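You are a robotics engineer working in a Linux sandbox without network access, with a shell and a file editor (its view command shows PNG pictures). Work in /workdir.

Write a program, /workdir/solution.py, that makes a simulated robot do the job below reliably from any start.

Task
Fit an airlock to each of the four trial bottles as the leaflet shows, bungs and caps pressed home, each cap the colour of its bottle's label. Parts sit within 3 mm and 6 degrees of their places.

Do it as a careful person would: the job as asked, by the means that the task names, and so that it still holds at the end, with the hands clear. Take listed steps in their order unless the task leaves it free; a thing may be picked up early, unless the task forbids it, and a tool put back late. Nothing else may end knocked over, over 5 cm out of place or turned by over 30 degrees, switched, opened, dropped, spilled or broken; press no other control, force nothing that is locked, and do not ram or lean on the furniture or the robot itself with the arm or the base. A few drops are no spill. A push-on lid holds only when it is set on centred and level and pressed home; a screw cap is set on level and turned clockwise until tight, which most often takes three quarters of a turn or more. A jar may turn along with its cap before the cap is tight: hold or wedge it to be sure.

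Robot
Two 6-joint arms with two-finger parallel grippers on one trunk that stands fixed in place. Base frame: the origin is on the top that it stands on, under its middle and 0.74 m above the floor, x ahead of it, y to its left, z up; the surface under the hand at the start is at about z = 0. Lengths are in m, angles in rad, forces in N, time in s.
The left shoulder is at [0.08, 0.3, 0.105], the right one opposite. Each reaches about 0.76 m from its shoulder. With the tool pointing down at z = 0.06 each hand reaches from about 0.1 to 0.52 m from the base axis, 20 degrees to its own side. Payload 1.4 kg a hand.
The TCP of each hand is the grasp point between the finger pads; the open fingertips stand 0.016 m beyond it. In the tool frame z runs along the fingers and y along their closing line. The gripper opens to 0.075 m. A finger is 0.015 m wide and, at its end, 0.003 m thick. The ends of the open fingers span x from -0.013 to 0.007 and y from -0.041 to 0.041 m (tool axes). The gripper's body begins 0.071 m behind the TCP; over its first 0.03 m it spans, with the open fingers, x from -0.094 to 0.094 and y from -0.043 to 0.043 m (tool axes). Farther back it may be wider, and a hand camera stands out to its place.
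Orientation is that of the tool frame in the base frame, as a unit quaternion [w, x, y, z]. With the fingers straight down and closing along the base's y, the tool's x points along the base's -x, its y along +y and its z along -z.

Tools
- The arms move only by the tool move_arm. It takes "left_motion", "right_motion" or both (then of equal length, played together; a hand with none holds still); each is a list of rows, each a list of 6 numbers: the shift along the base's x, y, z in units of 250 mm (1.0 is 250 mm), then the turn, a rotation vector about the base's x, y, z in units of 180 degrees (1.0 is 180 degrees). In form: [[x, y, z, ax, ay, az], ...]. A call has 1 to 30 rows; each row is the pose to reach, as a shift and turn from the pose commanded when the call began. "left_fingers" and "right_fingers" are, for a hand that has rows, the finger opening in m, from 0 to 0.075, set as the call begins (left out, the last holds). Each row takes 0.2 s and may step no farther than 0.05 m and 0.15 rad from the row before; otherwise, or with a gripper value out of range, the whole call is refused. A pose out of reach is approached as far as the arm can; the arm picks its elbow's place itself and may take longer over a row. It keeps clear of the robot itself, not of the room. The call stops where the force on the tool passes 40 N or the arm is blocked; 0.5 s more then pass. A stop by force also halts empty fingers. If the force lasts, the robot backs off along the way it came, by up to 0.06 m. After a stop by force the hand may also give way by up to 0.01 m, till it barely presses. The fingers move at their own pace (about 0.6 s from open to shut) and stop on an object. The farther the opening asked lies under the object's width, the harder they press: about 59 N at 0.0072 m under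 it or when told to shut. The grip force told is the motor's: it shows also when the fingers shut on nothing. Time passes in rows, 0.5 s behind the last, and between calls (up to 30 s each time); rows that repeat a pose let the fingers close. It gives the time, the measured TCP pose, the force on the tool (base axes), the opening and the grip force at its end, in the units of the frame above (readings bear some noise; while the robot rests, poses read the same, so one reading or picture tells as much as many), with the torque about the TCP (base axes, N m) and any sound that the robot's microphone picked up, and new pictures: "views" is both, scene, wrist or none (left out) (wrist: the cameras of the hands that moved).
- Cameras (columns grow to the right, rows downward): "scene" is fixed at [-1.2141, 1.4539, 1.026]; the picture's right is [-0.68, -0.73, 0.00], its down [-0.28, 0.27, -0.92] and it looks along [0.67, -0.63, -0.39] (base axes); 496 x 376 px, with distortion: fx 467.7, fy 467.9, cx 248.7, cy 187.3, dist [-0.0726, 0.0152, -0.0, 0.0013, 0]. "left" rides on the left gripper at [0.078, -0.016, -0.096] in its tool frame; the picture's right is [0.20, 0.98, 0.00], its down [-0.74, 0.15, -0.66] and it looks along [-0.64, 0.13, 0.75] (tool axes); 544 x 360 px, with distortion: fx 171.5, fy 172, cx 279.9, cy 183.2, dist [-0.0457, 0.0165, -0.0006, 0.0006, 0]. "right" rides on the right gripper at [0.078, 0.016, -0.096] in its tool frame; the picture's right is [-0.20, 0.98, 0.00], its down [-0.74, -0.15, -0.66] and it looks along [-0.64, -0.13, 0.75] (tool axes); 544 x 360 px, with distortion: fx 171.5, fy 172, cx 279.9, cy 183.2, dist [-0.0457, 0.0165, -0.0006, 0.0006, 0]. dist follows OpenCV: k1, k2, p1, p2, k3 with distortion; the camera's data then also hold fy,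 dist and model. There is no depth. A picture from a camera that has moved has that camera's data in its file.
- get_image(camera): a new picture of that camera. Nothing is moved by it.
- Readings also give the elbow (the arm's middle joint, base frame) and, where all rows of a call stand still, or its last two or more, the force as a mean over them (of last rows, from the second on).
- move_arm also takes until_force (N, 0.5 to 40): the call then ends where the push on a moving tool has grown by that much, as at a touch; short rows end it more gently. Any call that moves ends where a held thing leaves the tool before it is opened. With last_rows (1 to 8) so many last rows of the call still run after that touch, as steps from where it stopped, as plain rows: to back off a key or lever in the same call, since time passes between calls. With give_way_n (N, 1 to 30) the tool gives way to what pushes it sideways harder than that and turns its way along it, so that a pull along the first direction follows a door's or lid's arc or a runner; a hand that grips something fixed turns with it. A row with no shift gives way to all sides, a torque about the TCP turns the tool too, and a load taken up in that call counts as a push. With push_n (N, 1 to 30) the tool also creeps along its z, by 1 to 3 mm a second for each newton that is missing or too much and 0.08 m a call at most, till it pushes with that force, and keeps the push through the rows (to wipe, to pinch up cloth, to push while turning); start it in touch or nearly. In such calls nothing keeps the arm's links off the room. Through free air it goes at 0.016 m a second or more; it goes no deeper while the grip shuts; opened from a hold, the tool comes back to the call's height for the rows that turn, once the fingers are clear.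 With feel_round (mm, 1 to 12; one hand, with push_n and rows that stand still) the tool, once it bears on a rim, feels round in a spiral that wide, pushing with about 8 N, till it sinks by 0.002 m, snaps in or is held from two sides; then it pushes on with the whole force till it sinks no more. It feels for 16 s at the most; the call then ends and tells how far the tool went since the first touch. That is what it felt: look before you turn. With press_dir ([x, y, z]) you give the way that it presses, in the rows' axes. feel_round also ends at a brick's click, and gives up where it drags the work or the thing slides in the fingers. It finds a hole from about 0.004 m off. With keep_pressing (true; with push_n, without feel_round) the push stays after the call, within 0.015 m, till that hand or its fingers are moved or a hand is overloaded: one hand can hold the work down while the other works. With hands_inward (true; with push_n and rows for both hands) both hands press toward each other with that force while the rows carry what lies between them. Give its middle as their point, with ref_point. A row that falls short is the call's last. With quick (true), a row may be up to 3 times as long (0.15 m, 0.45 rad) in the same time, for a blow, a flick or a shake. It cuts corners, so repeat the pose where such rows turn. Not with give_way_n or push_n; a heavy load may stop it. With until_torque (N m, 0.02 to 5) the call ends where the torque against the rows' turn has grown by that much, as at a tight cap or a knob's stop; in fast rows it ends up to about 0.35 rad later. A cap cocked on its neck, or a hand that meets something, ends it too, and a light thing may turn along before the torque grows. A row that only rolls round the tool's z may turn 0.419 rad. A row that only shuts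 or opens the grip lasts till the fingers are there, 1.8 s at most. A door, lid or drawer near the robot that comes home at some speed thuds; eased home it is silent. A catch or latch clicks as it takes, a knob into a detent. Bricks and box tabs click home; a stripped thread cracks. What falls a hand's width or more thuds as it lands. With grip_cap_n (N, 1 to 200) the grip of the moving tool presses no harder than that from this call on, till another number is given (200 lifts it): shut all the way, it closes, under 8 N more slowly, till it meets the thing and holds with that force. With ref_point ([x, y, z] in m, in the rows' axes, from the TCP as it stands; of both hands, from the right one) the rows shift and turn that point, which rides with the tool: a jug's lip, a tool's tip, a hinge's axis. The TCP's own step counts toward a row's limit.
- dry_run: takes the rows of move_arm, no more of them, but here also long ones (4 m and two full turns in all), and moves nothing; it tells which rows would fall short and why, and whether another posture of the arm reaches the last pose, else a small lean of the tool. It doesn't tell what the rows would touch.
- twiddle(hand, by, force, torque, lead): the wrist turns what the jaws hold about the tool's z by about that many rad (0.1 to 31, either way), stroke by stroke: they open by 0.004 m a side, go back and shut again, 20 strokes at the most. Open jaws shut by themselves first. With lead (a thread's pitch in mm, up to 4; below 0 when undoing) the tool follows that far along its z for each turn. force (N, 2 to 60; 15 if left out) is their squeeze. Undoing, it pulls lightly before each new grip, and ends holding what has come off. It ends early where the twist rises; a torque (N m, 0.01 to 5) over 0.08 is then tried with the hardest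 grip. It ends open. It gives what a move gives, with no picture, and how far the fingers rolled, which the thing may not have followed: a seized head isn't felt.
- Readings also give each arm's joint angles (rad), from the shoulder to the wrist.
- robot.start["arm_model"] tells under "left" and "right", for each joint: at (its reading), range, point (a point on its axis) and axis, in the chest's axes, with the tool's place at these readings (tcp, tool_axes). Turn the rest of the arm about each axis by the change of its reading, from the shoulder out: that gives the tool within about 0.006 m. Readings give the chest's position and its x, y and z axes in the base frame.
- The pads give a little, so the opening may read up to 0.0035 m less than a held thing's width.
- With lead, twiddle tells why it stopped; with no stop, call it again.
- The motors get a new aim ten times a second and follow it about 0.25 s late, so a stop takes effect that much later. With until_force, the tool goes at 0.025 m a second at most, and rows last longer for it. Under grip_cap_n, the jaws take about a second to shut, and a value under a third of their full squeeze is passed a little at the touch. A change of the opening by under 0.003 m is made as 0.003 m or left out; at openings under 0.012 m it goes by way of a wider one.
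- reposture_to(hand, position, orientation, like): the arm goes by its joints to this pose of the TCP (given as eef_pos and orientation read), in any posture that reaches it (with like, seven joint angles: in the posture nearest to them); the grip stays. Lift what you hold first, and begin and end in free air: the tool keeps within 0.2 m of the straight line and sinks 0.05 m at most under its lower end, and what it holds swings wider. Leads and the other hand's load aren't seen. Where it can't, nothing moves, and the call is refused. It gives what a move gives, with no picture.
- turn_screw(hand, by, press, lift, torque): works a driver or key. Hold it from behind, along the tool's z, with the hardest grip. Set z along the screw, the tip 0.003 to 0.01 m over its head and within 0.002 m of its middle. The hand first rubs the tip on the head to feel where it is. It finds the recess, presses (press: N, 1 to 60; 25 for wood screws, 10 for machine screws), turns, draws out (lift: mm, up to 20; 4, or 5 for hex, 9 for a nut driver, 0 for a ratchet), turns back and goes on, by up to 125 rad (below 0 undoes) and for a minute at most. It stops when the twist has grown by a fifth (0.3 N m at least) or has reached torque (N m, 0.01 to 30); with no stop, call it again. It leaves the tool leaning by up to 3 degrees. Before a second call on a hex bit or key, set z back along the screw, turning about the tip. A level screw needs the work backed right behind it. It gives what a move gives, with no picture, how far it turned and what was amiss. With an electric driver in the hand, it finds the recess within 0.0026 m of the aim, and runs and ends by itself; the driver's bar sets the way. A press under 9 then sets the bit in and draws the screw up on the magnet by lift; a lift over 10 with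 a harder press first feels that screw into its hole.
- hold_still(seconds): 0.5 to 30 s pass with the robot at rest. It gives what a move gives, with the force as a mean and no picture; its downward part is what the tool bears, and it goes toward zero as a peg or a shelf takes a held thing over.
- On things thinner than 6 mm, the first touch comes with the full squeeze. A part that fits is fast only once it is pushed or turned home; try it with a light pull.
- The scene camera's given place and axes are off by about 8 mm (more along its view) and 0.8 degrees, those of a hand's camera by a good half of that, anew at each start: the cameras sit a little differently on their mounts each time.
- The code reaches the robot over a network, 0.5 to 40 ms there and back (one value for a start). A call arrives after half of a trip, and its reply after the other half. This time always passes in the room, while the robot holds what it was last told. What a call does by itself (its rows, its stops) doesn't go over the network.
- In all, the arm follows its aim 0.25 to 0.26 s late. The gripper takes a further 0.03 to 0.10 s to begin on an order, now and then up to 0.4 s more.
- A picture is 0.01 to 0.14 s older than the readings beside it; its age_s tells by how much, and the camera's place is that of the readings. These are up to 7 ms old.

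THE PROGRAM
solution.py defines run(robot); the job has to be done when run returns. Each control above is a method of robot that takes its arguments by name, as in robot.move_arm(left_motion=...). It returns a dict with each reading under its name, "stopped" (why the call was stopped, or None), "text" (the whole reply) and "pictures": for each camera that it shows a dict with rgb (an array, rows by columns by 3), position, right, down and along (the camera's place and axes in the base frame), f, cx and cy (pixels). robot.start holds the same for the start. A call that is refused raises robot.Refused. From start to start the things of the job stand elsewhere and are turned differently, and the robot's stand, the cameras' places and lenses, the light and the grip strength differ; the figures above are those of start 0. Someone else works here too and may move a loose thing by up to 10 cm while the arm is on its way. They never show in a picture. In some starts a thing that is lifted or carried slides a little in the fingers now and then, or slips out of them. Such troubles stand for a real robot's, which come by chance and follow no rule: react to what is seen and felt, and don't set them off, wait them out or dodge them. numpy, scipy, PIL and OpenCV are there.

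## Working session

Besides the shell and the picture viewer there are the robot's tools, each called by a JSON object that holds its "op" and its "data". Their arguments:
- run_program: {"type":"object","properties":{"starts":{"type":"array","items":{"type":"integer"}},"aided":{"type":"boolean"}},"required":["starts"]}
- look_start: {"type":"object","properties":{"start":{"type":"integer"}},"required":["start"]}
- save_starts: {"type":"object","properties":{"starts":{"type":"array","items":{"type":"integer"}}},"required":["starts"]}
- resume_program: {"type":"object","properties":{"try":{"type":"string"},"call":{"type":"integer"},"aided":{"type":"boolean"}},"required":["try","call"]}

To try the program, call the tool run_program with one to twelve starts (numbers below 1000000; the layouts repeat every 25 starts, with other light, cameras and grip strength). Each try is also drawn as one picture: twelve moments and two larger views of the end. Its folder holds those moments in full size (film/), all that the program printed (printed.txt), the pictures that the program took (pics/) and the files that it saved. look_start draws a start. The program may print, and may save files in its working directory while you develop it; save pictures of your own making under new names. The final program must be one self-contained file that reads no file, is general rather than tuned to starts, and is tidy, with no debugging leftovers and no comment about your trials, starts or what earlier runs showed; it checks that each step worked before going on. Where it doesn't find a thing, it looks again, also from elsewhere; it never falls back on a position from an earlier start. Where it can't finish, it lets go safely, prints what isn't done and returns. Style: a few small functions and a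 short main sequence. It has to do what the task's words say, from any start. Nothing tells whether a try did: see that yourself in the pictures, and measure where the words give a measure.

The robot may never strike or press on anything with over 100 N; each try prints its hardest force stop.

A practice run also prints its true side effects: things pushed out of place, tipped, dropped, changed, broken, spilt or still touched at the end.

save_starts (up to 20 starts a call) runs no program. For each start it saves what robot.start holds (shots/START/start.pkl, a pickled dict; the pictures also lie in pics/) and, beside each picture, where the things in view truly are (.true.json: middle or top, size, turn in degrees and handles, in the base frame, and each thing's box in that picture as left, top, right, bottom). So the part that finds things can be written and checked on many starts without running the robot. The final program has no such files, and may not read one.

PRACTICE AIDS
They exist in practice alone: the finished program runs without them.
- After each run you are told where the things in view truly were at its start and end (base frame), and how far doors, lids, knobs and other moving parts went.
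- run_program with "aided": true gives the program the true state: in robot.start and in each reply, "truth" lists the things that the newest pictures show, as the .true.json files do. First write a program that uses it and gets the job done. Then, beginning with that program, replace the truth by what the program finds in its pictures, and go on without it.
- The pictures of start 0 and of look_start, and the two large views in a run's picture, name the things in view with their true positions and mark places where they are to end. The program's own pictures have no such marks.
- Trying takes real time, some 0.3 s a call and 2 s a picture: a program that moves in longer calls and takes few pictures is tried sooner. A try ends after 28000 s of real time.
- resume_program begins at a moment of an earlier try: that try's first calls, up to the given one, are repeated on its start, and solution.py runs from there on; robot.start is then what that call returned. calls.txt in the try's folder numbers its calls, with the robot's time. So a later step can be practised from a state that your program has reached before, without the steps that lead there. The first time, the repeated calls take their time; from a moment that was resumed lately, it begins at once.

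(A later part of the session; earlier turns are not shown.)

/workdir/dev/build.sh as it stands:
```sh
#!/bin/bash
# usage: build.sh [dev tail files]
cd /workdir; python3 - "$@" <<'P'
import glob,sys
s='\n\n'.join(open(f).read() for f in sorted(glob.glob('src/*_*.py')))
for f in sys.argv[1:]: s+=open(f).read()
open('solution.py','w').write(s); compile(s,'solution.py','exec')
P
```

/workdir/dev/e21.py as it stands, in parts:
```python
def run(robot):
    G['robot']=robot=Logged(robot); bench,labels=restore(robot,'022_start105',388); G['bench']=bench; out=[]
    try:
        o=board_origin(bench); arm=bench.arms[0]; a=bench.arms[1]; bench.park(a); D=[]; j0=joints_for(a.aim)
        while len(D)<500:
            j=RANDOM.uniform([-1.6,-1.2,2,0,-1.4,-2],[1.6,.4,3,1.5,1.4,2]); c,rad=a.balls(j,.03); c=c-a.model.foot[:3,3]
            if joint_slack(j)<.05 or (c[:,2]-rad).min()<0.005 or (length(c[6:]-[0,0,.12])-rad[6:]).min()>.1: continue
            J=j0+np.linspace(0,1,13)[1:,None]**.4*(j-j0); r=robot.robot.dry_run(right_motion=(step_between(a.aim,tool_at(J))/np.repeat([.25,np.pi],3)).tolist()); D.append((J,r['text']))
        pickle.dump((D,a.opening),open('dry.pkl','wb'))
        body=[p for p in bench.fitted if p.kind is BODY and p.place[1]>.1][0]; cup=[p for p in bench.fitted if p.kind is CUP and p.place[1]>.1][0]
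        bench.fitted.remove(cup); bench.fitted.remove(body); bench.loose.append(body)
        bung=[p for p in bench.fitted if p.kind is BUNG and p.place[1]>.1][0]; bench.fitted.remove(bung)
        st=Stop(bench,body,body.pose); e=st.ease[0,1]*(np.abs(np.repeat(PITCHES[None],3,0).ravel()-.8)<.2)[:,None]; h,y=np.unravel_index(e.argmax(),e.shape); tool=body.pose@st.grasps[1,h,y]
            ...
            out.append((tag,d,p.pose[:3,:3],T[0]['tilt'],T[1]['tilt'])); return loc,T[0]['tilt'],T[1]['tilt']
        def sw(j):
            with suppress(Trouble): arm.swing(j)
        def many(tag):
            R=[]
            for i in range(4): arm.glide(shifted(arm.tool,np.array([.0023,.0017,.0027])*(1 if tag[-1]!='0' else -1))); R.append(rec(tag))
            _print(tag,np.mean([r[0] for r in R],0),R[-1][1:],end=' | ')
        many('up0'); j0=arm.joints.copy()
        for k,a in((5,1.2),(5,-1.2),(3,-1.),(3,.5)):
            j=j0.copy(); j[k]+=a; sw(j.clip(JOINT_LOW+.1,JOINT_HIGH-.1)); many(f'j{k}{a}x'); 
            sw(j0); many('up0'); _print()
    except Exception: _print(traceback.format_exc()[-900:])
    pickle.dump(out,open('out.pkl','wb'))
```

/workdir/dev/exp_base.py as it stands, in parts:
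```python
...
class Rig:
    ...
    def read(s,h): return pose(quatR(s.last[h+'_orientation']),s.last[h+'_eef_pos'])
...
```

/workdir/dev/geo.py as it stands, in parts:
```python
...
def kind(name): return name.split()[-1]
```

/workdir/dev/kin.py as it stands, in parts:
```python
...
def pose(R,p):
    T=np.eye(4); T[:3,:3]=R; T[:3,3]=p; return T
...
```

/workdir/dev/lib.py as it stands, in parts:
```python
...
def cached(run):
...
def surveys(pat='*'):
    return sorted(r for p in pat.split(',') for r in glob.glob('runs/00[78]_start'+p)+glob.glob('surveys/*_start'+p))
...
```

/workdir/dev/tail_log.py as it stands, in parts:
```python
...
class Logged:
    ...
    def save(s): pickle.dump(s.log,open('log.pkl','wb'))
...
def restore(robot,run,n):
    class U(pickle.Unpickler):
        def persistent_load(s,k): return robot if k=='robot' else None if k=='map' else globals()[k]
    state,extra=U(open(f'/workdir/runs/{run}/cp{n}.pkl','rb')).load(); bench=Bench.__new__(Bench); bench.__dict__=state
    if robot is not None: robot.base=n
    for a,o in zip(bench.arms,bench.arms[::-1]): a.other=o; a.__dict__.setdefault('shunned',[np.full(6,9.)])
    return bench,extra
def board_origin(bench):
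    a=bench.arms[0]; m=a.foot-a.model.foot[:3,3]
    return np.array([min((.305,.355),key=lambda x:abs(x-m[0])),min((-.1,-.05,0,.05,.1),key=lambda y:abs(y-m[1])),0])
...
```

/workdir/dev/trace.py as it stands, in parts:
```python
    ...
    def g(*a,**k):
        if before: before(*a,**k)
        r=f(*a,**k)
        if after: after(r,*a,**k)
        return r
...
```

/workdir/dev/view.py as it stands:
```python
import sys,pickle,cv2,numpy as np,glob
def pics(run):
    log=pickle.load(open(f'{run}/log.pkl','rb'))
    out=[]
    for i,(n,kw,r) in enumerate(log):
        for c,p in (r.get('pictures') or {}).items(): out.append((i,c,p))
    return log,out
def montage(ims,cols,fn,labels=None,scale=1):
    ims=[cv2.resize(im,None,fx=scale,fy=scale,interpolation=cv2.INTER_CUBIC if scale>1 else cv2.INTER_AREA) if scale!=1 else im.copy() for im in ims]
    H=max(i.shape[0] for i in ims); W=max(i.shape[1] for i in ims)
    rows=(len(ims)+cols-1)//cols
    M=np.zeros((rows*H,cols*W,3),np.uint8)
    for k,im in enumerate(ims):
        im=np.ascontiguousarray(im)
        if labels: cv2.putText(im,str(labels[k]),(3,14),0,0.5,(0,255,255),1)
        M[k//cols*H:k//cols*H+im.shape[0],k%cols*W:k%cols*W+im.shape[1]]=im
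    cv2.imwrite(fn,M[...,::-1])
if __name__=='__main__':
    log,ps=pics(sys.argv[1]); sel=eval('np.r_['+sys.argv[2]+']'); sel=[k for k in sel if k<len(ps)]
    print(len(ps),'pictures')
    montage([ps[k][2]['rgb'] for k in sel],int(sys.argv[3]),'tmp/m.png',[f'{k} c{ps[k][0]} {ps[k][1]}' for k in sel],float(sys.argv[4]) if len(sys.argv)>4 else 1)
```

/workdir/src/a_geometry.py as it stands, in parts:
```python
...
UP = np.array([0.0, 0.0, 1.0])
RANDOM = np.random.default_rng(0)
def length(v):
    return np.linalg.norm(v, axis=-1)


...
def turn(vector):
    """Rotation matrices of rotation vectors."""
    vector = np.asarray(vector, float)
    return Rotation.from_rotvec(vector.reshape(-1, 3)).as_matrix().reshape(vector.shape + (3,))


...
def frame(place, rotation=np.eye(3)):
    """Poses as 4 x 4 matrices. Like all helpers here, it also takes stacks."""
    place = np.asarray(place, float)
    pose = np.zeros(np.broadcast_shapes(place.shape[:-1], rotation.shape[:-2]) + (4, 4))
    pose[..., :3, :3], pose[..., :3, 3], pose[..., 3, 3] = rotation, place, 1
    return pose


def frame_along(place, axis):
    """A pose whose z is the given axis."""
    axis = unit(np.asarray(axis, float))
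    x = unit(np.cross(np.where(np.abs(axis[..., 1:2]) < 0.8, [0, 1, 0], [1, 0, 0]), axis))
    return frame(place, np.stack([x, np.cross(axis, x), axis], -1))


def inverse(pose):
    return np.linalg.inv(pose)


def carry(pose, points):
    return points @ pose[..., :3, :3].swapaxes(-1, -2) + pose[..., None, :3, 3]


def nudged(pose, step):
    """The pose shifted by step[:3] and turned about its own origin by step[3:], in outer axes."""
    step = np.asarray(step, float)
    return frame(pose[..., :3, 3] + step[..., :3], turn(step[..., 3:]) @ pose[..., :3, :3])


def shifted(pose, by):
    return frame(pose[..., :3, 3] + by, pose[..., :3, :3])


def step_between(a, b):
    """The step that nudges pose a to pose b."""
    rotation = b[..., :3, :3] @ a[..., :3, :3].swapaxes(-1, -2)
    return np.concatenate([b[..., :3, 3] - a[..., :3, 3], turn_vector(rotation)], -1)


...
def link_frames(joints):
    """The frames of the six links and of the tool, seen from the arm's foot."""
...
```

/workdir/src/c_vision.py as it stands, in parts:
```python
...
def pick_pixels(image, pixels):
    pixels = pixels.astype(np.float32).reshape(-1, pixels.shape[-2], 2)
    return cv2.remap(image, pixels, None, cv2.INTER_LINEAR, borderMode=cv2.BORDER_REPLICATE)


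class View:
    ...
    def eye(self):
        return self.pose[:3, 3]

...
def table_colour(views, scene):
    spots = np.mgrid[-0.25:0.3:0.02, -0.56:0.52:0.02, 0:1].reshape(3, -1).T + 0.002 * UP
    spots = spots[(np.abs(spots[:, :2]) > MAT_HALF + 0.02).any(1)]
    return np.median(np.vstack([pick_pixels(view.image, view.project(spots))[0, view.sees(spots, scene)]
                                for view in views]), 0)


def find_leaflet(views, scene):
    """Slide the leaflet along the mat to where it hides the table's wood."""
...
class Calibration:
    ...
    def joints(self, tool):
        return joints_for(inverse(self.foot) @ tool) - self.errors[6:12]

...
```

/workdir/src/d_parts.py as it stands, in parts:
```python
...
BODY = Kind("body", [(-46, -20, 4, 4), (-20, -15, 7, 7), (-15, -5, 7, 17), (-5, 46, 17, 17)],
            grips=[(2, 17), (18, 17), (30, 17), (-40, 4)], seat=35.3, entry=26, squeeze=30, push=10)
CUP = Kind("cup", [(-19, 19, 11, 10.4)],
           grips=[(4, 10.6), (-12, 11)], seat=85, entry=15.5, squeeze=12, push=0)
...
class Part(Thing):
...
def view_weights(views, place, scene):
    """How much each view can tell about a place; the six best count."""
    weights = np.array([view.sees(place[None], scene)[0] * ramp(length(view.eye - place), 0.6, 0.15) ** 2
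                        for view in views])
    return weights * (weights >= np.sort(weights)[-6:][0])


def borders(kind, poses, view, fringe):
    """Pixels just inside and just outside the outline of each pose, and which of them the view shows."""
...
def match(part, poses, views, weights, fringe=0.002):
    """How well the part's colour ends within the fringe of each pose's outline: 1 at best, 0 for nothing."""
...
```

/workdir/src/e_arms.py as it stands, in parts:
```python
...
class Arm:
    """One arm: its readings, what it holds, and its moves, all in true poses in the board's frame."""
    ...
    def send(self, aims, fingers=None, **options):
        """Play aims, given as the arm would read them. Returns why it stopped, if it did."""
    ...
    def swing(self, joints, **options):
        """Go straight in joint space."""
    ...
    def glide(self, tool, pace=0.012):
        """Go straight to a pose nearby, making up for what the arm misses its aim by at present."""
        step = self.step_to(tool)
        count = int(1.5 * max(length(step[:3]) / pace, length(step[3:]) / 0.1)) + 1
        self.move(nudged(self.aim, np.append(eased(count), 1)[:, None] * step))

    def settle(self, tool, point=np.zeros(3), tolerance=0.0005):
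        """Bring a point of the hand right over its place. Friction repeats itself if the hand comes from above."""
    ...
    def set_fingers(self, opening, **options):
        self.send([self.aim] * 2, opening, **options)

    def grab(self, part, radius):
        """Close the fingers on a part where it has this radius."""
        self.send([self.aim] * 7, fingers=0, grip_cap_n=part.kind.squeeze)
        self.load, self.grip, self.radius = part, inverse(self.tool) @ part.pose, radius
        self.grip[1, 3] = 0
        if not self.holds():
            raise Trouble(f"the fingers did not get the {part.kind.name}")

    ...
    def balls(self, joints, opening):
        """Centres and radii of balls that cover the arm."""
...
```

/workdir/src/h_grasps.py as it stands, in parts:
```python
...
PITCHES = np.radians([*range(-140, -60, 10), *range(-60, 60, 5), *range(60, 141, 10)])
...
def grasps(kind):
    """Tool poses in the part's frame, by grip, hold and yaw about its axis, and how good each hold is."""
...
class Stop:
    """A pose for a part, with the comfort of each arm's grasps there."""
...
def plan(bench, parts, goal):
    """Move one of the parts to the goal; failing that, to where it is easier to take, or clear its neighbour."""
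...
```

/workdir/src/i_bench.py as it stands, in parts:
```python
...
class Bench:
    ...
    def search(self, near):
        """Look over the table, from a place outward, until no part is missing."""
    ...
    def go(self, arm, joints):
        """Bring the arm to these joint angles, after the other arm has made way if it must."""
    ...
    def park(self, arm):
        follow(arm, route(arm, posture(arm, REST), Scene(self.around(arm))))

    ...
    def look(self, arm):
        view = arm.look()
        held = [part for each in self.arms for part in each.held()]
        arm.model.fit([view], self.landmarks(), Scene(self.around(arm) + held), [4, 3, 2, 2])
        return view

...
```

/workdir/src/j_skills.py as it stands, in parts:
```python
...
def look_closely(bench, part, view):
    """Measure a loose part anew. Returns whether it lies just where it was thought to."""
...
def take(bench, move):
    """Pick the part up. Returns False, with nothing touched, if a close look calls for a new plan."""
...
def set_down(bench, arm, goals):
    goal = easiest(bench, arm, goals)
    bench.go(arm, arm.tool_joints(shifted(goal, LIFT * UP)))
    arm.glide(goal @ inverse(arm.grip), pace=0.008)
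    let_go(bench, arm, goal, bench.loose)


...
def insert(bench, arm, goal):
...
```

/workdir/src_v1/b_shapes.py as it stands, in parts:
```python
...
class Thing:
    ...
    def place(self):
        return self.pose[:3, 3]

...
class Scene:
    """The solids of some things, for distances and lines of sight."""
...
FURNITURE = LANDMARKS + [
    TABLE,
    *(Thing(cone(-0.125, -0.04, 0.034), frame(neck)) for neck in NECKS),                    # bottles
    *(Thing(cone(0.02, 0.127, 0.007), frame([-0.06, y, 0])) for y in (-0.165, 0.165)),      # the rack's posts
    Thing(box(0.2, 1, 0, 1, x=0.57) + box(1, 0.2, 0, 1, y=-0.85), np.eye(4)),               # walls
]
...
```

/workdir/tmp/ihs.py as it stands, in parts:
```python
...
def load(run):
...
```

{"op": "resume_program", "data": {"try": "022_start105", "call": 388, "aided": true}}

```text
start 105: the program ran to its end; ended at 774 s after 510 calls; force stops 0; side effects: air body0 is still touched; picture: runs/024_start105/film.png
truly, at the start (base frame, m): airlock body middle [0.242, 0.317, 0.026], turned -70.0 degrees; inner cup middle [0.218, -0.206, 0.028], turned 117.0 degrees; airlock body middle [0.335, 0.317, 0.026], turned -100.0 degrees; inner cup middle [0.392, -0.414, 0.028], turned 98.0 degrees; airlock body middle [0.465, 0.175, 0.056], turned -90.0 degrees; inner cup middle [0.454, -0.317, 0.028], turned 108.0 degrees; airlock body middle [0.36, 0.207, 0.037], turned -25.0 degrees; inner cup middle [0.286, -0.35, 0.028], turned -15.0 degrees; bored bung middle [0.544, 0.324, 0.015], turned -84.0 degrees; red airlock cap middle [0.377, -0.281, 0.017], turned 135.0 degrees; bored bung middle [0.282, 0.213, 0.025], turned 2.0 degrees; yellow airlock cap middle [0.452, -0.441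, 0.013], turned -34.0 degrees; bored bung middle [0.46, 0.323, 0.025], turned 108.0 degrees; green airlock cap middle [0.247, -0.41, 0.017], turned -168.0 degrees; bored bung middle [0.341, 0.236, 0.025], turned 147.0 degrees; blue airlock cap middle [0.464, -0.375, 0.017], turned 13.0 degrees
truly, at the end (base frame, m): airlock body middle [0.294, 0.071, 0.225], turned 153.0 degrees; inner cup middle [0.292, 0.072, 0.241], turned -174.0 degrees; airlock body middle [0.295, -0.09, 0.181], turned 76.0 degrees; inner cup middle [0.294, -0.168, 0.197], turned 150.0 degrees; airlock body middle [0.295, -0.17, 0.181], turned -42.0 degrees; inner cup middle [0.293, -0.011, 0.197], turned -162.0 degrees; airlock body middle [0.295, -0.01, 0.181], turned 118.0 degrees; inner cup middle [0.295, -0.088, 0.197], turned 55.0 degrees; bored bung middle [0.295, 0.07, 0.146], turned -53.0 degrees; red airlock cap middle [0.377, -0.281, 0.017], turned 135.0 degrees; bored bung middle [0.295, -0.17, 0.146], turned 9.0 degrees; yellow airlock cap middle [0.452, -0.441, 0.013], turned -34.0 degrees; bored bung middle [0.295, -0.09, 0.146], turned 25.0 degrees; green airlock cap middle [0.247, -0.41, 0.017], turned -168.0 degrees; bored bung middle [0.295, -0.01, 0.146], turned 72.0 degrees; blue airlock cap middle [0.464, -0.375, 0.017], turned 13.0 degrees
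Traceback (most recent call last):
  File "solution.py", line 1562, in run
    arm.glide(shifted(arm.tool,[0.03,.15,0.03])); arm.aim=arm.reading
    ~~~~~~~~~^^^^^^^^^^^^^^^^^^^^^^^^^^^^^^^^^^^
  File "solution.py", line 1497, in g
    r=f(*a,**k)
  File "solution.py", line 794, in glide
    step = self.step_to(tool)
  File "solution.py", line 789, in step_to
    raise Trouble(f"the {self.side} arm cannot reach that far")
<run_path>.Trouble: the left arm cannot reach that far
```

```bash
cd /workdir; python3 - <<'E'
s=open('dev/e21.py').read()
s=s.replace("while len(D)<500","while len(D)<0").replace("arm.glide(shifted(arm.tool,[0.03,.15,0.03])); arm.aim=arm.reading","arm.swing(arm.joints+[.6,0,-.15,0,0,0]); j=arm.joints.copy(); j[3]=.9; j[2]-=.0; j[1]+=.0; _print(arm.joints)")
s=s.replace("for k,a in((5,1.2),(5,-1.2),(3,-1.),(3,.5)):","for k,a in((5,1.2),(5,-1.2),(3,-1.1),(4,1.),(4,-1.)):")
open('dev/e21.py','w').write(s)
import pickle
D,w=pickle.load(open('runs/024_start105/dry.pkl','rb'))
for J,t in D[:5]: print(t[:420],'\n')
E
dev/build.sh dev/tail_log.py dev/trace.py dev/e21.py
```

```text
right hand would fall short: row 10 (row 10: the arm would meet the robot's body; short by 0.002 m and 3.334 rad; another posture of the arm reaches the last pose) 

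every row is in reach 

every row is in reach 

every row is in reach 

every row is in reach 
```

{"op": "resume_program", "data": {"try": "022_start105", "call": 388, "aided": true}}

```text
start 105: the program ran to its end; ended at 836 s after 106 calls; force stops 0; side effects: air body0 is still touched; picture: runs/025_start105/film.png
truly, at the start (base frame, m): airlock body middle [0.242, 0.317, 0.026], turned -70.0 degrees; inner cup middle [0.218, -0.206, 0.028], turned 117.0 degrees; airlock body middle [0.335, 0.317, 0.026], turned -100.0 degrees; inner cup middle [0.392, -0.414, 0.028], turned 98.0 degrees; airlock body middle [0.465, 0.175, 0.056], turned -90.0 degrees; inner cup middle [0.454, -0.317, 0.028], turned 108.0 degrees; airlock body middle [0.36, 0.207, 0.037], turned -25.0 degrees; inner cup middle [0.286, -0.35, 0.028], turned -15.0 degrees; bored bung middle [0.544, 0.324, 0.015], turned -84.0 degrees; red airlock cap middle [0.377, -0.281, 0.017], turned 135.0 degrees; bored bung middle [0.282, 0.213, 0.025], turned 2.0 degrees; yellow airlock cap middle [0.452, -0.441, 0.013], turned -34.0 degrees; bored bung middle [0.46, 0.323, 0.025], turned 108.0 degrees; green airlock cap middle [0.247, -0.41, 0.017], turned -168.0 degrees; bored bung middle [0.341, 0.236, 0.025], turned 147.0 degrees; blue airlock cap middle [0.464, -0.375, 0.017], turned 13.0 degrees
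truly, at the end (base frame, m): airlock body middle [0.38, 0.236, 0.251], turned -172.0 degrees; inner cup middle [0.375, 0.234, 0.266], turned -142.0 degrees; airlock body middle [0.295, -0.09, 0.181], turned 76.0 degrees; inner cup middle [0.294, -0.168, 0.197], turned 150.0 degrees; airlock body middle [0.295, -0.17, 0.181], turned -42.0 degrees; inner cup middle [0.293, -0.011, 0.197], turned -162.0 degrees; airlock body middle [0.295, -0.01, 0.181], turned 118.0 degrees; inner cup middle [0.295, -0.088, 0.197], turned 55.0 degrees; bored bung middle [0.295, 0.07, 0.146], turned -53.0 degrees; red airlock cap middle [0.377, -0.281, 0.017], turned 135.0 degrees; bored bung middle [0.295, -0.17, 0.146], turned 9.0 degrees; yellow airlock cap middle [0.452, -0.441, 0.013], turned -34.0 degrees; bored bung middle [0.295, -0.09, 0.146], turned 25.0 degrees; green airlock cap middle [0.247, -0.41, 0.017], turned -168.0 degrees; bored bung middle [0.295, -0.01, 0.146], turned 72.0 degrees; blue airlock cap middle [0.464, -0.375, 0.017], turned 13.0 degrees
[-0.  -0.   1.2  1.3  0.3  0.4]
up0 [-2.1  1.9 15.8] (8, 8) | j51.2x [-3.3 -1.6 16.3] (45, 44) | up0 [-3.2 -1.6 16.1] (8, 8) | 
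j5-1.2x [ 0.6 -0.2 17.8] (38, 49) | up0 [-3.3 -1.6 15.9] (8, 8) | 
j3-1.1x [-3.5  0.2 16.1] (71, 70) | up0 [-3.6 -0.2 16.1] (8, 8) | 
j41.0x [-3.6  0.1 16.1] (47, 47) | up0 [-3.5 -0.2 16.3] (8, 7) | 
j4-1.0x [-3.6 -0.3 16.2] (47, 46) | up0 [-3.3 -0.2 16. ] (8, 7) |
```

```bash
cd /workdir
cat > tmp/dry.py <<'E'
import sys,re; sys.path.insert(0,'dev')
from lib import *
np.set_printoptions(precision=0,suppress=True,linewidth=190)
D,w=pickle.load(open('runs/024_start105/dry.pkl','rb'))
class X: start=pickle.load(open('runs/022_start105/log.pkl','rb'))[0][2]
a=Arm(X,'right'); a.model.rough_foot=np.eye(4); ok=[];bad=[]
for J,t in D:
    m=re.search(r'row (\d+): (.*?);',t)
    if not m: ok+=list(J[-3:])
    else:
        k=int(m[1]); ok+=list(J[max(0,k-3):k-1])
        if 'body' in m[2]: bad.append(J[k-1])
R=pickle.load(open('tmp/selfc.pkl','rb'))
ok=np.array(ok); bad=np.array(bad); used=np.array([r[4] for r in R if not r[3]]); edge=np.array([r[4] for r in R if r[3]]); print(len(ok),len(bad))
pickle.dump((ok,bad,used,edge,a.model.mount),open('tmp/dry.pkl','wb'))
def feats(J):
    c,rad=a.balls(J,.035); c=c[:,6:]; rad=rad[6:]; L=link_frames(J)
    up=carry(inverse(L[:,1]),c); d1=length(up-up[...,2:].clip(0,.264)*UP)-rad; d0=length(c-c[...,2:].clip(0,.1)*UP)-rad
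    sh=carry(inverse(L[:,0]),c)-[.02,0,.105]; d2=length(sh)-rad
    return d0,d1,d2,c,up
for name,J in(('bad',bad),('ok',ok),('edge',edge)):
    d0,d1,d2,c,up=feats(J); print(name,'base',np.percentile(d0.min(1),[0,2,10,50,90,100])*1000,'upper',np.percentile(d1.min(1),[0,2,10,50,90,100])*1000,'shoulder',np.percentile(d2.min(1),[0,2,10,50,90,100])*1000)
d0,d1,d2,c,up=feats(bad)
for i in np.argsort(-d1.min(1))[:14]: k=d0[i].argmin(); print(np.round(bad[i],1).tolist(),'base %.0f'%(d0[i,k]*1000),k,c[i,k]*1000,'upper %.0f'%(d1[i].min()*1000),d1[i].argmin(),up[i,d1[i].argmin()]*1000,'sh %.0f'%(d2[i].min()*1000))
E
python3 tmp/dry.py
cat > dev/e22.py <<'E'

def run(robot):
    G['robot']=robot=Logged(robot); bench,labels=restore(robot,'022_start105',287); G['bench']=bench; out=[]; globals()['LIMIT']=5000
    try:
        o=board_origin(bench); arm=bench.arms[1]; cup=min([p for p in bench.loose if p.kind is CUP],key=lambda p:length(p.place-[-.07,-.3,0])); home=cup.place.copy()
        def tr():
            t=min([t for t in robot.truth if 'cup' in t['name']],key=lambda t:length(np.array(t['centre'])-o-cup.place)); return np.r_[(np.array(t['centre'])-o)*1000,t['tilt']]
        st=Stop(bench,cup,cup.pose); e=st.ease[1,0]*(np.abs(np.repeat(PITCHES[None],3,0).ravel()-.7)<.1)[:,None]*st.liking[0,:,None]; h,y=np.unravel_index(e.argmax(),e.shape); rel=step_between(frame(cup.place),cup.pose@st.grasps[0,h,y]); tool0=cup.pose@st.grasps[0,h,y]
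        arm.set_fingers(.035); bench.go(arm,arm.model.joints(shifted(tool0,.04*UP))); look_closely(bench,cup,bench.look(arm)); bias=cup.place-tr()[:3]/1000; bias[2]=0; bench.loose.remove(cup)
        V=[(34,0,0,0),(18,7,0,0),(34,0,2.5,0),(18,7,2.5,0),(18,7,0,1),(18,7,2.5,1)]
        for i in range(96):
            fall,up,tilt,soft=V[i%6]; t=tr()
            if t[3]>10: _print('fell over',i); break
            cup.pose=frame(t[:3]/1000+bias); tool=shifted(tool0,cup.place-home+up/1000*UP)
            arm.glide(shifted(tool,.004*UP)); arm.settle(tool,tolerance=.002); arm.grab(cup,.0106)
            a=RANDOM.uniform(0,6.28); d=np.radians(tilt)*np.array([np.cos(a),np.sin(a),0]); g=nudged(frame(home+fall/1000*UP),np.r_[0,0,0,d])
            arm.glide(g@inverse(arm.grip))
            if soft: arm.send([arm.aim]*3,fingers=0,grip_cap_n=1)
            b=tr(); w=arm.opening; arm.set_fingers(.0212+(.002 if soft else .009)); arm.load=None; c=tr(); arm.set_fingers(.034); out.append((i%6,b,c,d,w))
    except Exception: _print(traceback.format_exc()[-900:])
    pickle.dump(out,open('out.pkl','wb'))
    for k in range(6):
        R=[r for r in out if r[0]==k]; d=np.array([r[2]-r[1] for r in R]); _print(V[k],len(R),'mean',d.mean(0)[:3],'sd',d.std(0)[:2],'tilt',np.mean([r[1][3] for r in R]).round(1))
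E
dev/build.sh dev/tail_log.py dev/trace.py dev/e22.py
```

```text
1278 214
bad base [ 42.  44.  48.  59.  84. 122.] upper [  5.  15.  23.  35.  59. 104.] shoulder [ 24.  26.  32.  47.  71. 104.]
ok base [ 41.  55.  63.  85. 109. 128.] upper [ 24.  31.  40.  61.  88. 109.] shoulder [ 31.  40.  48.  70.  95. 117.]
edge base [50. 50. 50. 80. 91. 92.] upper [29. 29. 30. 51. 64. 64.] shoulder [49. 49. 49. 60. 78. 78.]
[1.2, -0.6, 2.6, 0.9, -1.2, -1.6] base 122 27 [-16. 139. 150.] upper 104 27 [108.  69. -24.] sh 104
[-0.9, -0.2, 2.4, 1.3, 0.5, 0.9] base 94 36 [110. -16. 129.] upper 78 36 [67. 74. 14.] sh 79
[0.8, -0.0, 2.5, 1.0, -0.4, 0.6] base 90 23 [ 36. 100.  60.] upper 77 26 [ 84.  34. -29.] sh 77
[-1.2, -0.2, 2.7, 0.9, 1.2, -1.1] base 91 29 [ -24. -118.   72.] upper 73 32 [111.  -0.  -2.] sh 73
[1.2, -1.1, 2.9, 0.4, -0.5, -1.7] base 90 0 [ 17.  39. 230.] upper 73 0 [120.  -0.  42.] sh 73
[-1.3, 0.2, 2.6, 1.2, 1.0, -0.6] base 92 27 [ -43. -110.   95.] upper 70 36 [ 46. -79. 108.] sh 76
[-1.2, -0.5, 2.7, 1.0, 1.0, -1.2] base 86 29 [  -8. -115.   89.] upper 70 29 [ 66. -51. -54.] sh 70
[1.1, -0.2, 2.7, 0.3, -1.1, 0.2] base 83 36 [-28. 100. 100.] upper 69 36 [ 55.  70. -15.] sh 69
[-1.2, -0.3, 2.4, 1.3, 0.3, 1.4] base 89 23 [  31. -101.  105.] upper 69 23 [ 82. -11. -23.] sh 69
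[-1.0, -0.2, 2.6, 1.1, 0.5, -0.8] base 85 14 [   8. -103.  102.] upper 68 27 [ 83. -42. -18.] sh 68
[0.7, -0.1, 2.4, 1.3, -0.5, 0.5] base 84 23 [43. 92. 95.] upper 68 23 [ 69.  47. -16.] sh 68
[1.1, -0.1, 2.5, 1.2, -0.7, 0.7] base 85 28 [ -7. 110. 120.] upper 67 28 [77. 54.  6.] sh 67
[0.9, -0.5, 2.7, 0.9, -0.9, 1.3] base 81 30 [ 28. 106.  78.] upper 67 30 [ 60.  46. -59.] sh 67
[-1.5, -0.7, 2.7, 0.5, -0.7, -0.6] base 74 36 [  7. -95.  63.] upper 65 36 [ 33.  -3. -80.] sh 65
```

{"op": "resume_program", "data": {"try": "022_start105", "call": 287, "aided": true}}

```text
start 105: the program crashed; ended at 560 s after 10 calls; force stops 0; side effects: none; picture: runs/026_start105/film.png
truly, at the start (base frame, m): airlock body middle [0.242, 0.317, 0.026], turned -70.0 degrees; inner cup middle [0.218, -0.206, 0.028], turned 117.0 degrees; airlock body middle [0.335, 0.317, 0.026], turned -100.0 degrees; inner cup middle [0.392, -0.414, 0.028], turned 98.0 degrees; airlock body middle [0.465, 0.175, 0.056], turned -90.0 degrees; inner cup middle [0.454, -0.317, 0.028], turned 108.0 degrees; airlock body middle [0.36, 0.207, 0.037], turned -25.0 degrees; inner cup middle [0.286, -0.35, 0.028], turned -15.0 degrees; bored bung middle [0.544, 0.324, 0.015], turned -84.0 degrees; red airlock cap middle [0.377, -0.281, 0.017], turned 135.0 degrees; bored bung middle [0.282, 0.213, 0.025], turned 2.0 degrees; yellow airlock cap middle [0.452, -0.441, 0.013], turned -34.0 degrees; bored bung middle [0.46, 0.323, 0.025], turned 108.0 degrees; green airlock cap middle [0.247, -0.41, 0.017], turned -168.0 degrees; bored bung middle [0.341, 0.236, 0.025], turned 147.0 degrees; blue airlock cap middle [0.464, -0.375, 0.017], turned 13.0 degrees
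truly, at the end (base frame, m): airlock body middle [0.295, 0.07, 0.181], turned 153.0 degrees; airlock body middle [0.295, -0.09, 0.181], turned 76.0 degrees; inner cup middle [0.392, -0.414, 0.028], turned 98.0 degrees; airlock body middle [0.295, -0.17, 0.181], turned -42.0 degrees; inner cup middle [0.454, -0.317, 0.028], turned 108.0 degrees; airlock body middle [0.295, -0.01, 0.181], turned 118.0 degrees; inner cup middle [0.26, -0.367, 0.019], turned -59.0 degrees; bored bung middle [0.295, 0.07, 0.146], turned -53.0 degrees; red airlock cap middle [0.377, -0.281, 0.017], turned 135.0 degrees; bored bung middle [0.295, -0.17, 0.146], turned 9.0 degrees; yellow airlock cap middle [0.452, -0.441, 0.013], turned -34.0 degrees; bored bung middle [0.295, -0.09, 0.146], turned 25.0 degrees; green airlock cap middle [0.247, -0.41, 0.017], turned -168.0 degrees; bored bung middle [0.295, -0.01, 0.146], turned 72.0 degrees; blue airlock cap middle [0.464, -0.375, 0.017], turned 13.0 degrees; yeast trial stand middle [0.295, -0.05, 0.078], turned -90.0 degrees
fell over 1
(34, 0, 0, 0) 1 mean [-24. -18. -39.] sd [0. 0.] tilt 1.0
solution.py:1569: RuntimeWarning: Mean of empty slice.
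  R=[r for r in out if r[0]==k]; d=np.array([r[2]-r[1] for r in R]); _print(V[k],len(R),'mean',d.mean(0)[:3],'sd',d.std(0)[:2],'tilt',np.mean([r[1][3] for r in R]).round(1))
  ret = ret.dtype.type(ret / rcount)
Traceback (most recent call last):
  File "solution.py", line 1569, in run
    R=[r for r in out if r[0]==k]; d=np.array([r[2]-r[1] for r in R]); _print(V[k],len(R),'mean',d.mean(0)[:3],'sd',d.std(0)[:2],'tilt',np.mean([r[1][3] for r in R]).round(1))
                                                                                                 ~~~~~~~~~^^^^
IndexError: invalid index to scalar variable.
```

```bash
cd /workdir; python3 - <<'E'
s=open('dev/e22.py').read()
s=s.replace("V=[(34,0,0,0),(18,7,0,0),(34,0,2.5,0),(18,7,2.5,0),(18,7,0,1),(18,7,2.5,1)]","V=[(8,7,0,0),(8,7,0,1),(18,7,0,1),(18,7,0,0),(18,0,0,1),(18,0,0,0)]")
s=s.replace("range(96)","range(60)")
s=s.replace("            if t[3]>10: _print('fell over',i); break\n","""            if t[3]>10:
                cup.pose=frame(t[:3]/1000); arm.glide(shifted(arm.tool,.06*UP)); bench.search(cup.place+.02*UP); cup=min([p for p in bench.loose if p.kind is CUP],key=lambda p:length(p.place-t[:3]/1000)); g=frame(home)
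                for _ in range(6):
                    m=plan(bench,[cup],g)
                    if take(bench,m):
                        set_down(bench,m.arm,m.goal)
                        if m.goal is g: break
                arm.set_fingers(.035); bench.loose.remove(cup); bench.park(arm.other); bench.go(arm,arm.model.joints(shifted(tool0,.04*UP))); bench.look(arm); t=tr()
                if t[3]>10: _print('not restood',i,t); break
""")
s=s[:s.index("    for k in range(6):")]+"""    for k in range(6): _print(V[k],*[f"{(r[2]-r[1])[0]:.0f},{(r[2]-r[1])[1]:.0f}t{r[1][3]:.0f}"+'X'*int(r[2][3]>10) for r in out if r[0]==k])
"""
open('dev/e22.py','w').write(s)
E
dev/build.sh dev/tail_log.py dev/trace.py dev/e22.py
```

```text
(no output)
```

{"op": "resume_program", "data": {"try": "022_start105", "call": 287, "aided": true}}

```text
start 105: the program ran to its end; ended at 1266 s after 448 calls; force stops 0; side effects: none; picture: runs/027_start105/film.png
truly, at the start (base frame, m): airlock body middle [0.242, 0.317, 0.026], turned -70.0 degrees; inner cup middle [0.218, -0.206, 0.028], turned 117.0 degrees; airlock body middle [0.335, 0.317, 0.026], turned -100.0 degrees; inner cup middle [0.392, -0.414, 0.028], turned 98.0 degrees; airlock body middle [0.465, 0.175, 0.056], turned -90.0 degrees; inner cup middle [0.454, -0.317, 0.028], turned 108.0 degrees; airlock body middle [0.36, 0.207, 0.037], turned -25.0 degrees; inner cup middle [0.286, -0.35, 0.028], turned -15.0 degrees; bored bung middle [0.544, 0.324, 0.015], turned -84.0 degrees; red airlock cap middle [0.377, -0.281, 0.017], turned 135.0 degrees; bored bung middle [0.282, 0.213, 0.025], turned 2.0 degrees; yellow airlock cap middle [0.452, -0.441, 0.013], turned -34.0 degrees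; bored bung middle [0.46, 0.323, 0.025], turned 108.0 degrees; green airlock cap middle [0.247, -0.41, 0.017], turned -168.0 degrees; bored bung middle [0.341, 0.236, 0.025], turned 147.0 degrees; blue airlock cap middle [0.464, -0.375, 0.017], turned 13.0 degrees
truly, at the end (base frame, m): airlock body middle [0.295, 0.07, 0.181], turned 153.0 degrees; inner cup middle [0.218, -0.206, 0.028], turned 117.0 degrees; airlock body middle [0.295, -0.09, 0.181], turned 76.0 degrees; inner cup middle [0.392, -0.414, 0.028], turned 98.0 degrees; airlock body middle [0.295, -0.17, 0.181], turned -42.0 degrees; inner cup middle [0.454, -0.317, 0.028], turned 108.0 degrees; airlock body middle [0.295, -0.01, 0.181], turned 118.0 degrees; inner cup middle [0.283, -0.349, 0.028], turned -145.0 degrees; bored bung middle [0.295, 0.07, 0.146], turned -53.0 degrees; red airlock cap middle [0.377, -0.281, 0.017], turned 135.0 degrees; bored bung middle [0.295, -0.17, 0.146], turned 9.0 degrees; yellow airlock cap middle [0.452, -0.442, 0.013], turned -34.0 degrees; bored bung middle [0.295, -0.09, 0.146], turned 25.0 degrees; green airlock cap middle [0.247, -0.41, 0.017], turned -168.0 degrees; bored bung middle [0.295, -0.01, 0.146], turned 72.0 degrees; blue airlock cap middle [0.464, -0.375, 0.017], turned 13.0 degrees
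(8, 7, 0, 0) 0,0t1 0,0t2 0,0t1 0,1t3 1,1t2 1,0t1 1,1t1 0,0t1 1,1t3 0,1t1
(8, 7, 0, 1) -1,0t3 0,0t3 0,1t1 0,0t2 0,1t1 0,-1t0 -1,0t0 0,0t1 0,0t0 0,0t1
(18, 7, 0, 1) 0,1t2 0,0t1 0,0t1 0,0t1 -16,30t1X 0,1t2 1,0t2 0,0t2 0,0t2 1,1t4
(18, 7, 0, 0) 0,1t1 1,0t1 0,1t2 0,0t1 0,0t2 1,1t4 1,1t3 0,0t3 0,3t2 0,1t2
(18, 0, 0, 1) 0,1t2 0,0t1 3,2t1 0,1t2 0,0t2 0,0t0 0,0t1 0,1t2 1,0t2 -1,0t1
(18, 0, 0, 0) 1,1t2 0,0t1 0,0t1 0,0t0 0,1t2 0,1t2 1,1t2 0,0t1 1,-1t1 0,1t1
```

```bash
cd /workdir
cat > tmp/dry2.py <<'E'
import sys,re; sys.path.insert(0,'dev')
from lib import *
from scipy.optimize import minimize
np.set_printoptions(precision=0,suppress=True,linewidth=190)
ok,bad,used,edge,mount=pickle.load(open('tmp/dry.pkl','rb'))
class X: start=pickle.load(open('runs/022_start105/log.pkl','rb'))[0][2]
a=Arm(X,'right'); a.model.rough_foot=np.eye(4)
def prep(J):
    c,rad=a.balls(J,.035); c=c[:,6:]*1000; L=link_frames(J); L[...,:3,3]*=1000
    return c,carry(inverse(L[:,1]),c),rad[6:]*1000
def gap(p,F):
    c,up,rad=F
    d0=length(c-c[...,2:].clip(0,p[0])*UP)-p[1]
    d1=length(up-up[...,1:2].clip(-p[2],p[2])*[0,1,0])-p[3]
    d2=length(up-up[...,2:].clip(0,264)*UP)-p[4]
    return (np.minimum(np.minimum(d0,d1),d2)-rad).min(1)
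O,B,U,E=map(prep,(ok,bad,used[::3],edge))
loss=lambda p:np.mean(np.logaddexp(0,-gap(p,O)/3))*3+np.mean(np.logaddexp(0,gap(p,B)/3))
for p0 in([60,65,30,40,35],[100,60,0,50,35],[30,70,50,30,35]):
    r=minimize(loss,p0,method='Nelder-Mead',options=dict(maxfev=400)); p=r.x
    print(p,'%.3f'%r.fun,'bad',np.percentile(gap(p,B),[50,80,90,95,99]),'ok',np.percentile(gap(p,O),[0,1,5,10]),'edge',np.unique(gap(p,E).round()),'used',np.percentile(gap(p,U),[0,.5,1,2]))
c,up,rad=B; g=gap(p,B)
for i in np.argsort(-g)[:16]:
    d=length(c[i]-[0,0,60])-rad; k=d.argmin(); print('%.0f'%g[i],np.round(bad[i],1).tolist(),k,c[i,k],c[i,k]@turn(bad[i,0]*UP),'lowest',c[i,(c[i,:,2]-rad).argmin()])
E
python3 tmp/dry2.py
```

```text
[89. 64. 28.  8. 31.] 1.873 bad [-5.  3. 12. 21. 33.] ok [-20. -10.  -3.   0.] edge [-14. -13.  -2.   0.   4.   5.  11.  12.  13.  20.  21.] used [-16.   3.   9.  19.]
[60. 70.  0. 42. 32.] 1.826 bad [-4.  3. 12. 20. 31.] ok [-24. -11.  -3.   0.] edge [-19. -18.  -3.  -0.   3.  12.  13.  14.  18.] used [-19.   2.   9.  20.]
[ 89.  64.  91. -47.  31.] 1.873 bad [-5.  3. 12. 21. 33.] ok [-20. -10.  -3.   0.] edge [-14. -13.  -2.   0.   4.   5.  11.  12.  13.  20.  21.] used [-16.   3.   9.  19.]
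62 [1.2, -0.6, 2.6, 0.9, -1.2, -1.6] 36 [ 56. 143.  65.] [153.   4.  65.] lowest [ 56. 143.  65.]
35 [1.2, -1.1, 2.9, 0.4, -0.5, -1.7] 32 [ 39.  92. 183.] [100.   0. 183.] lowest [ 59. 228.  60.]
33 [-0.9, -0.2, 2.4, 1.3, 0.5, 0.9] 17 [  13. -108.   66.] [ 91. -60.  66.] lowest [  41. -110.   37.]
28 [-1.3, 0.2, 2.6, 1.2, 1.0, -0.6] 29 [ -25. -121.   50.] [113. -51.  50.] lowest [ -32. -113.   36.]
27 [-1.2, -0.2, 2.7, 0.9, 1.2, -1.1] 29 [ -24. -118.   72.] [ 99. -68.  72.] lowest [ -35. -114.   60.]
26 [-1.2, -0.3, 2.4, 1.3, 0.3, 1.4] 21 [  29. -100.   82.] [103. -12.  82.] lowest [  45. -128.   33.]
25 [0.8, -0.0, 2.5, 1.0, -0.4, 0.6] 23 [ 36. 100.  60.] [97. 45. 60.] lowest [ -1. 116.  14.]
23 [1.1, -0.1, 2.5, 1.2, -0.7, 0.7] 24 [-12. 106.  80.] [91. 56. 80.] lowest [ 21. 114.  67.]
22 [-1.2, -0.5, 2.7, 1.0, 1.0, -1.2] 29 [  -8. -115.   89.] [104. -51.  89.] lowest [ -14. -112.   73.]
22 [-1.0, -0.2, 2.6, 1.1, 0.5, -0.8] 11 [  -5. -104.   82.] [ 85. -60.  82.] lowest [ -41. -119.   36.]
21 [0.9, -0.5, 2.5, 1.1, -0.4, 0.3] 23 [41. 96. 86.] [100.  29.  86.] lowest [ 13. 119.  37.]
21 [0.3, -0.1, 2.5, 1.4, 0.8, -1.9] 13 [ 93. -32. 127.] [ 81. -56. 127.] lowest [127. -10.  79.]
20 [0.7, -0.1, 2.4, 1.3, -0.5, 0.5] 23 [43. 92. 95.] [90. 47. 95.] lowest [  4. 112.  53.]
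19 [1.1, -0.2, 2.7, 0.3, -1.1, 0.2] 36 [-28. 100. 100.] [ 77.  70. 100.] lowest [-51. 236.  33.]
19 [0.9, -0.1, 2.5, 1.2, -0.6, 0.1] 23 [ 33. 106.  82.] [103.  40.  82.] lowest [-10. 119.  43.]
18 [-0.9, -0.1, 2.3, 1.4, 0.2, -0.8] 5 [  8. -88.  74.] [ 76. -45.  74.] lowest [   4. -123.   56.]
```

```bash
cd /workdir; python3 - <<'E'
s=open('tmp/dry2.py').read()
s=s[:s.index('def gap(p,F)')]+'''
def cyl(c,lo,hi,r):
    b=np.stack([length(c[...,:2])-r,np.abs(c[...,2]-(lo+hi)/2)-(hi-lo)/2],-1); return length(np.maximum(b,0))+np.minimum(b.max(-1),0)
def gap(p,F):
    c,up,rad=F; b=np.abs(c)-p[2:5]; d1=length(np.maximum(b,0))+np.minimum(b.max(-1),0)
    return (np.minimum(np.minimum(cyl(c,0,p[0],p[1]),d1),cyl(up,0,264,p[5]))-rad).min(1)
O,B,U,E=map(prep,(ok,bad,used[::3],edge))
loss=lambda p:np.mean(np.logaddexp(0,-gap(p,O)/3))*3+np.mean(np.logaddexp(0,gap(p,B)/3))
for p0 in([140,60,45,105,40,32],[100,60,40,90,70,32],[150,50,60,80,90,32]):
    r=minimize(loss,p0,method='Nelder-Mead',options=dict(maxfev=500)); p=r.x
    print(p,'%.3f'%r.fun,'bad',np.percentile(gap(p,B),[50,80,90,95,99]),'ok',np.percentile(gap(p,O),[0,1,5,10]),'edge',np.unique(gap(p,E).round()),'used',np.percentile(gap(p,U),[0,.5,1,2]))
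'''
open('tmp/dry2.py','w').write(s)
E
python3 tmp/dry2.py; for s in 106 118; do tail -32 runs/022_start$s/trace.txt | grep "^c" | tail -9 | cut -c1-160; done
```

```text
[118.  56.  38. 101.  59.  33.] 1.139 bad [-4.  0.  3.  6. 23.] ok [-16.  -7.  -2.   2.] edge [-9. -4. -2. -0.  4.  5.  6. 13.] used [-15.  -1.   3.  16.]
[118.  56.  29. 100.  62.  33.] 1.133 bad [-5.  0.  3.  7. 23.] ok [-15.  -7.  -2.   1.] edge [-9. -4. -2.  3. 11. 12. 13.] used [-17.  -2.   3.  16.]
[118.  56.  29. 100.  62.  33.] 1.133 bad [-5.  0.  3.  7. 23.] ok [-15.  -7.  -2.   1.] edge [-9. -4. -2.  3. 11. 12. 13.] used [-17.  -2.   3.  16.]
c523 t986   grab w 40.0 g 16
c529 t996 plan left red [  65.  -135.    16.5] tilt 0 pitch 35 merit 0.91 goal
c534 t1013   view right 0.54 [ -95.9 -118.7  169.8] dq 1.5
c536 t1017 TROUBLE the cap is not where it was seen
c536 t1017   view right 0.90 [ -78.9 -148.   169.3] dq 0.5
c538 t1019   view right 0.87 [ -62.6 -158.2  200.8] dq 0.5
c540 t1021   missing 2 []
c540 t1021 TROUBLE neither hand can get at the part
c540 t1021 ts), Scene(self.around(arm)))
c486 t950   press True  0:231/1
c489 t954 FIT cup True
c489 t954 plan right blue [  38.1 -352.1   16.5] tilt 0 pitch 35 merit 0.94 goal
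c493 t961   view right 0.69 [-103.1  -61.   136.1] dq 0.6
c495 t964 TROUBLE the cap is not where it was seen
c495 t964   view right 0.94 [-153.2  -57.   184.7] dq 0.5
c497 t966   view right 0.95 [-143.9  -40.6  174.2] dq 0.3
c499 t967   missing 2 []
c499 t967 ^^^^^^^^^^
```

```bash
cd /workdir; cat tmp/det.py; ls cache surveys 2>/dev/null | tr '\n' ' '; df -h . | tail -1; du -sh runs cache
```

```text
import os; os.environ['OMP_NUM_THREADS']=os.environ['OPENBLAS_NUM_THREADS']='1'
import sys; sys.path.insert(0,'dev')
from lib import *
from multiprocessing import Pool
def one(run):
    cv2.setNumThreads(1); views,P,M,_=cached(run); t=time.time(); fx=FURNITURE+[find_leaflet(views,Scene(FURNITURE))]
    F=find_parts(ALL_PARTS,views,fx,[]); W=list(ALL_PARTS); [W.remove((p.kind,p.colour)) for p in F]; F+=find_parts(W,views,fx,F); s=''; lo={}; used=[]
    pickle.dump([(p.kind.name,p.colour,p.pose) for p in F],open('cache/det'+run[-3:]+'.pkl','wb'))
    for k,c,c0,tilt,yaw in P:
        f=[p for p in F if p.colour==c]; p=min(f,key=lambda p:length(p.place-c0)) if f else None
        if p is None or length(p.place-c0)>.02:
            q=Part(globals()[k.upper()],frame(c0),c); sc=refine(q,rough_poses(q.kind,c0),views,Scene(fx))
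            s+=f' MISSED {c} {(c0*1000).round()} t{tilt} (local {sc:.2f} e{length(q.place-c0)*1000:.0f});'; continue
        used.append(p); tl=np.degrees(np.arccos(p.axis[2].clip(-1,1))); e=length(p.place-c0)*1000; lo[k]=min(lo.get(k,9),p.score)
        if e>3.5 or (abs(tl-tilt) if k in('bung','body') or FLIP else min(abs(tl-tilt),abs(180-tl-tilt)))>7: s+=f' {c} {(c0*1000).round()} e{e:.0f} t{tilt}/{tl:.0f};'
    s+=''.join(f' EXTRA {p.colour} {(p.place*1000).round()} {p.score:.2f};' for p in F if p not in used)
    return f'{run[-3:]} {time.time()-t:.0f}s leaf {fx[-1].place[1]*1000:.0f} min '+' '.join(f'{lo.get(k,0):.2f}' for k in('bung','body','cup','cap'))+s
FLIP=len(sys.argv)>2
if __name__=='__main__':
    for s in Pool(2).imap(one,surveys(sys.argv[1])): print(s,flush=True)
cache: 007_start100.pkl 007_start101.pkl 007_start103.pkl 007_start105.pkl 008_start102.pkl 008_start104.pkl 008_start106.pkl 008_start107.pkl 008_start108.pkl 008_start109.pkl 008_start110.pkl 008_start111.pkl 008_start112.pkl 008_start113.pkl 008_start114.pkl 008_start115.pkl det100.pkl det101.pkl det102.pkl det103.pkl det104.pkl det105.pkl det106.pkl det107.pkl det108.pkl det109.pkl det110.pkl det111.pkl det112.pkl det113.pkl det114.pkl det115.pkl ih_020_start100.pkl ih_020_start116.pkl ih_020_start117.pkl ih_020_start118.pkl /dev/vda        252G  6.0G   76G   8% /
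3.9G	runs
567M	cache
```

```bash
cd /workdir; mkdir -p surveys; ln -sfn ../runs/020_start116 surveys/020_start116; for s in 117 118 119 120 121 122 123 124; do ln -sfn ../runs/022_start$s surveys/022_start$s; done
cat > tmp/bodycol.py <<'E'
import os; os.environ['OMP_NUM_THREADS']=os.environ['OPENBLAS_NUM_THREADS']='1'
import sys; sys.path.insert(0,'dev')
from lib import *
from multiprocessing import Pool
def true_pose(kind,c,tilt,yaw,views,fx):
    "best pose at the true centre"
    t=np.radians(tilt); A=np.array([[np.sin(t)*np.cos(a),np.sin(t)*np.sin(a),np.cos(t)] for a in np.radians(np.arange(0,360,2))])
    P=frame_along(c,A); q=Part(kind,P[0],kind.name); w=view_weights(views,c,Scene(fx)); s=match(q,P,views,w,.003)+match(q,P,views,w,.0015); k=s.argmax()
    return P[k],2*k
def one(run):
    cv2.setNumThreads(1); views,P,M,_=cached(run); fx=FURNITURE+[find_leaflet(views,Scene(FURNITURE))]; out=[]; msg=''
    for k,c,c0,tilt,yaw in P:
        if k=='body':
            pose,az=true_pose(BODY,c0,tilt,yaw,views,fx); msg+=f' t{tilt} {(az-yaw)%360:.0f}' if tilt>20 else ''
            for v,w in zip(views,view_weights(views,c0,Scene(fx))):
                if w>.1:
                    i,o,s=borders(BODY,pose[None],v,.003); rel=(v.image+8)/(v.table_colour+8)
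                    out.append(np.c_[pick_pixels(rel,i)[0],pick_pixels(rel,o)[0],np.full(48,int(run[-3:]))][s[0]])
    return np.vstack(out),run[-3:]+msg+f' table {views[0].table_colour.round()}'
if __name__=='__main__':
    R=Pool(2).map(one,surveys()); np.save('tmp/bodycol.npy',np.vstack([r[0] for r in R])); print('\n'.join(r[1] for r in R))
E
timeout 570 python3 tmp/bodycol.py
```

```text
100 t90 270 t90 270 t90 269 table [178. 157. 120.]
101 t90 270 t90 270 table [163. 135. 103.]
103 t90 270 t90 270 t90 271 table [174. 143. 112.]
105 t90 270 t90 270 t56 83 table [155. 147. 123.]
102 t90 270 t90 89 t90 88 table [203. 168. 127.]
104 t91 269 t90 270 t101 100 t90 269 table [191. 159. 122.]
106 t90 271 t90 271 t90 271 t90 270 table [171. 147. 113.]
107 t90 87 t90 270 t90 269 table [189. 147. 106.]
108 t90 270 t90 270 t90 90 table [186. 154. 117.]
109 t91 272 t90 90 t91 269 t90 89 table [156. 126.  90.]
110 t90 269 t90 269 table [140. 113.  83.]
111 t90 271 t90 268 t90 271 t90 268 table [184. 154. 120.]
112 t90 270 t90 271 table [183. 155. 117.]
113 t90 269 t90 90 t90 269 t90 273 table [194. 158. 119.]
114 t90 270 t90 269 t91 270 table [179. 153. 123.]
115 t90 269 t90 91 table [160. 129.  99.]
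116 t90 269 t90 270 t90 269 table [157. 134. 101.]
117 t90 271 t90 270 t90 91 table [175. 145. 116.]
118 t90 269 t90 270 t90 270 table [192. 158. 119.]
119 t90 270 t90 269 t90 270 t90 270 table [205. 166. 119.]
120 t90 270 t90 90 t90 88 t90 270 table [164. 142. 106.]
121 t90 91 t90 270 table [144. 113.  86.]
122 t90 89 t90 270 table [200. 168. 135.]
123 t90 271 t90 271 t90 270 table [163. 134. 100.]
124 t90 90 t90 270 t91 272 t58 60 table [155. 125.  93.]
```

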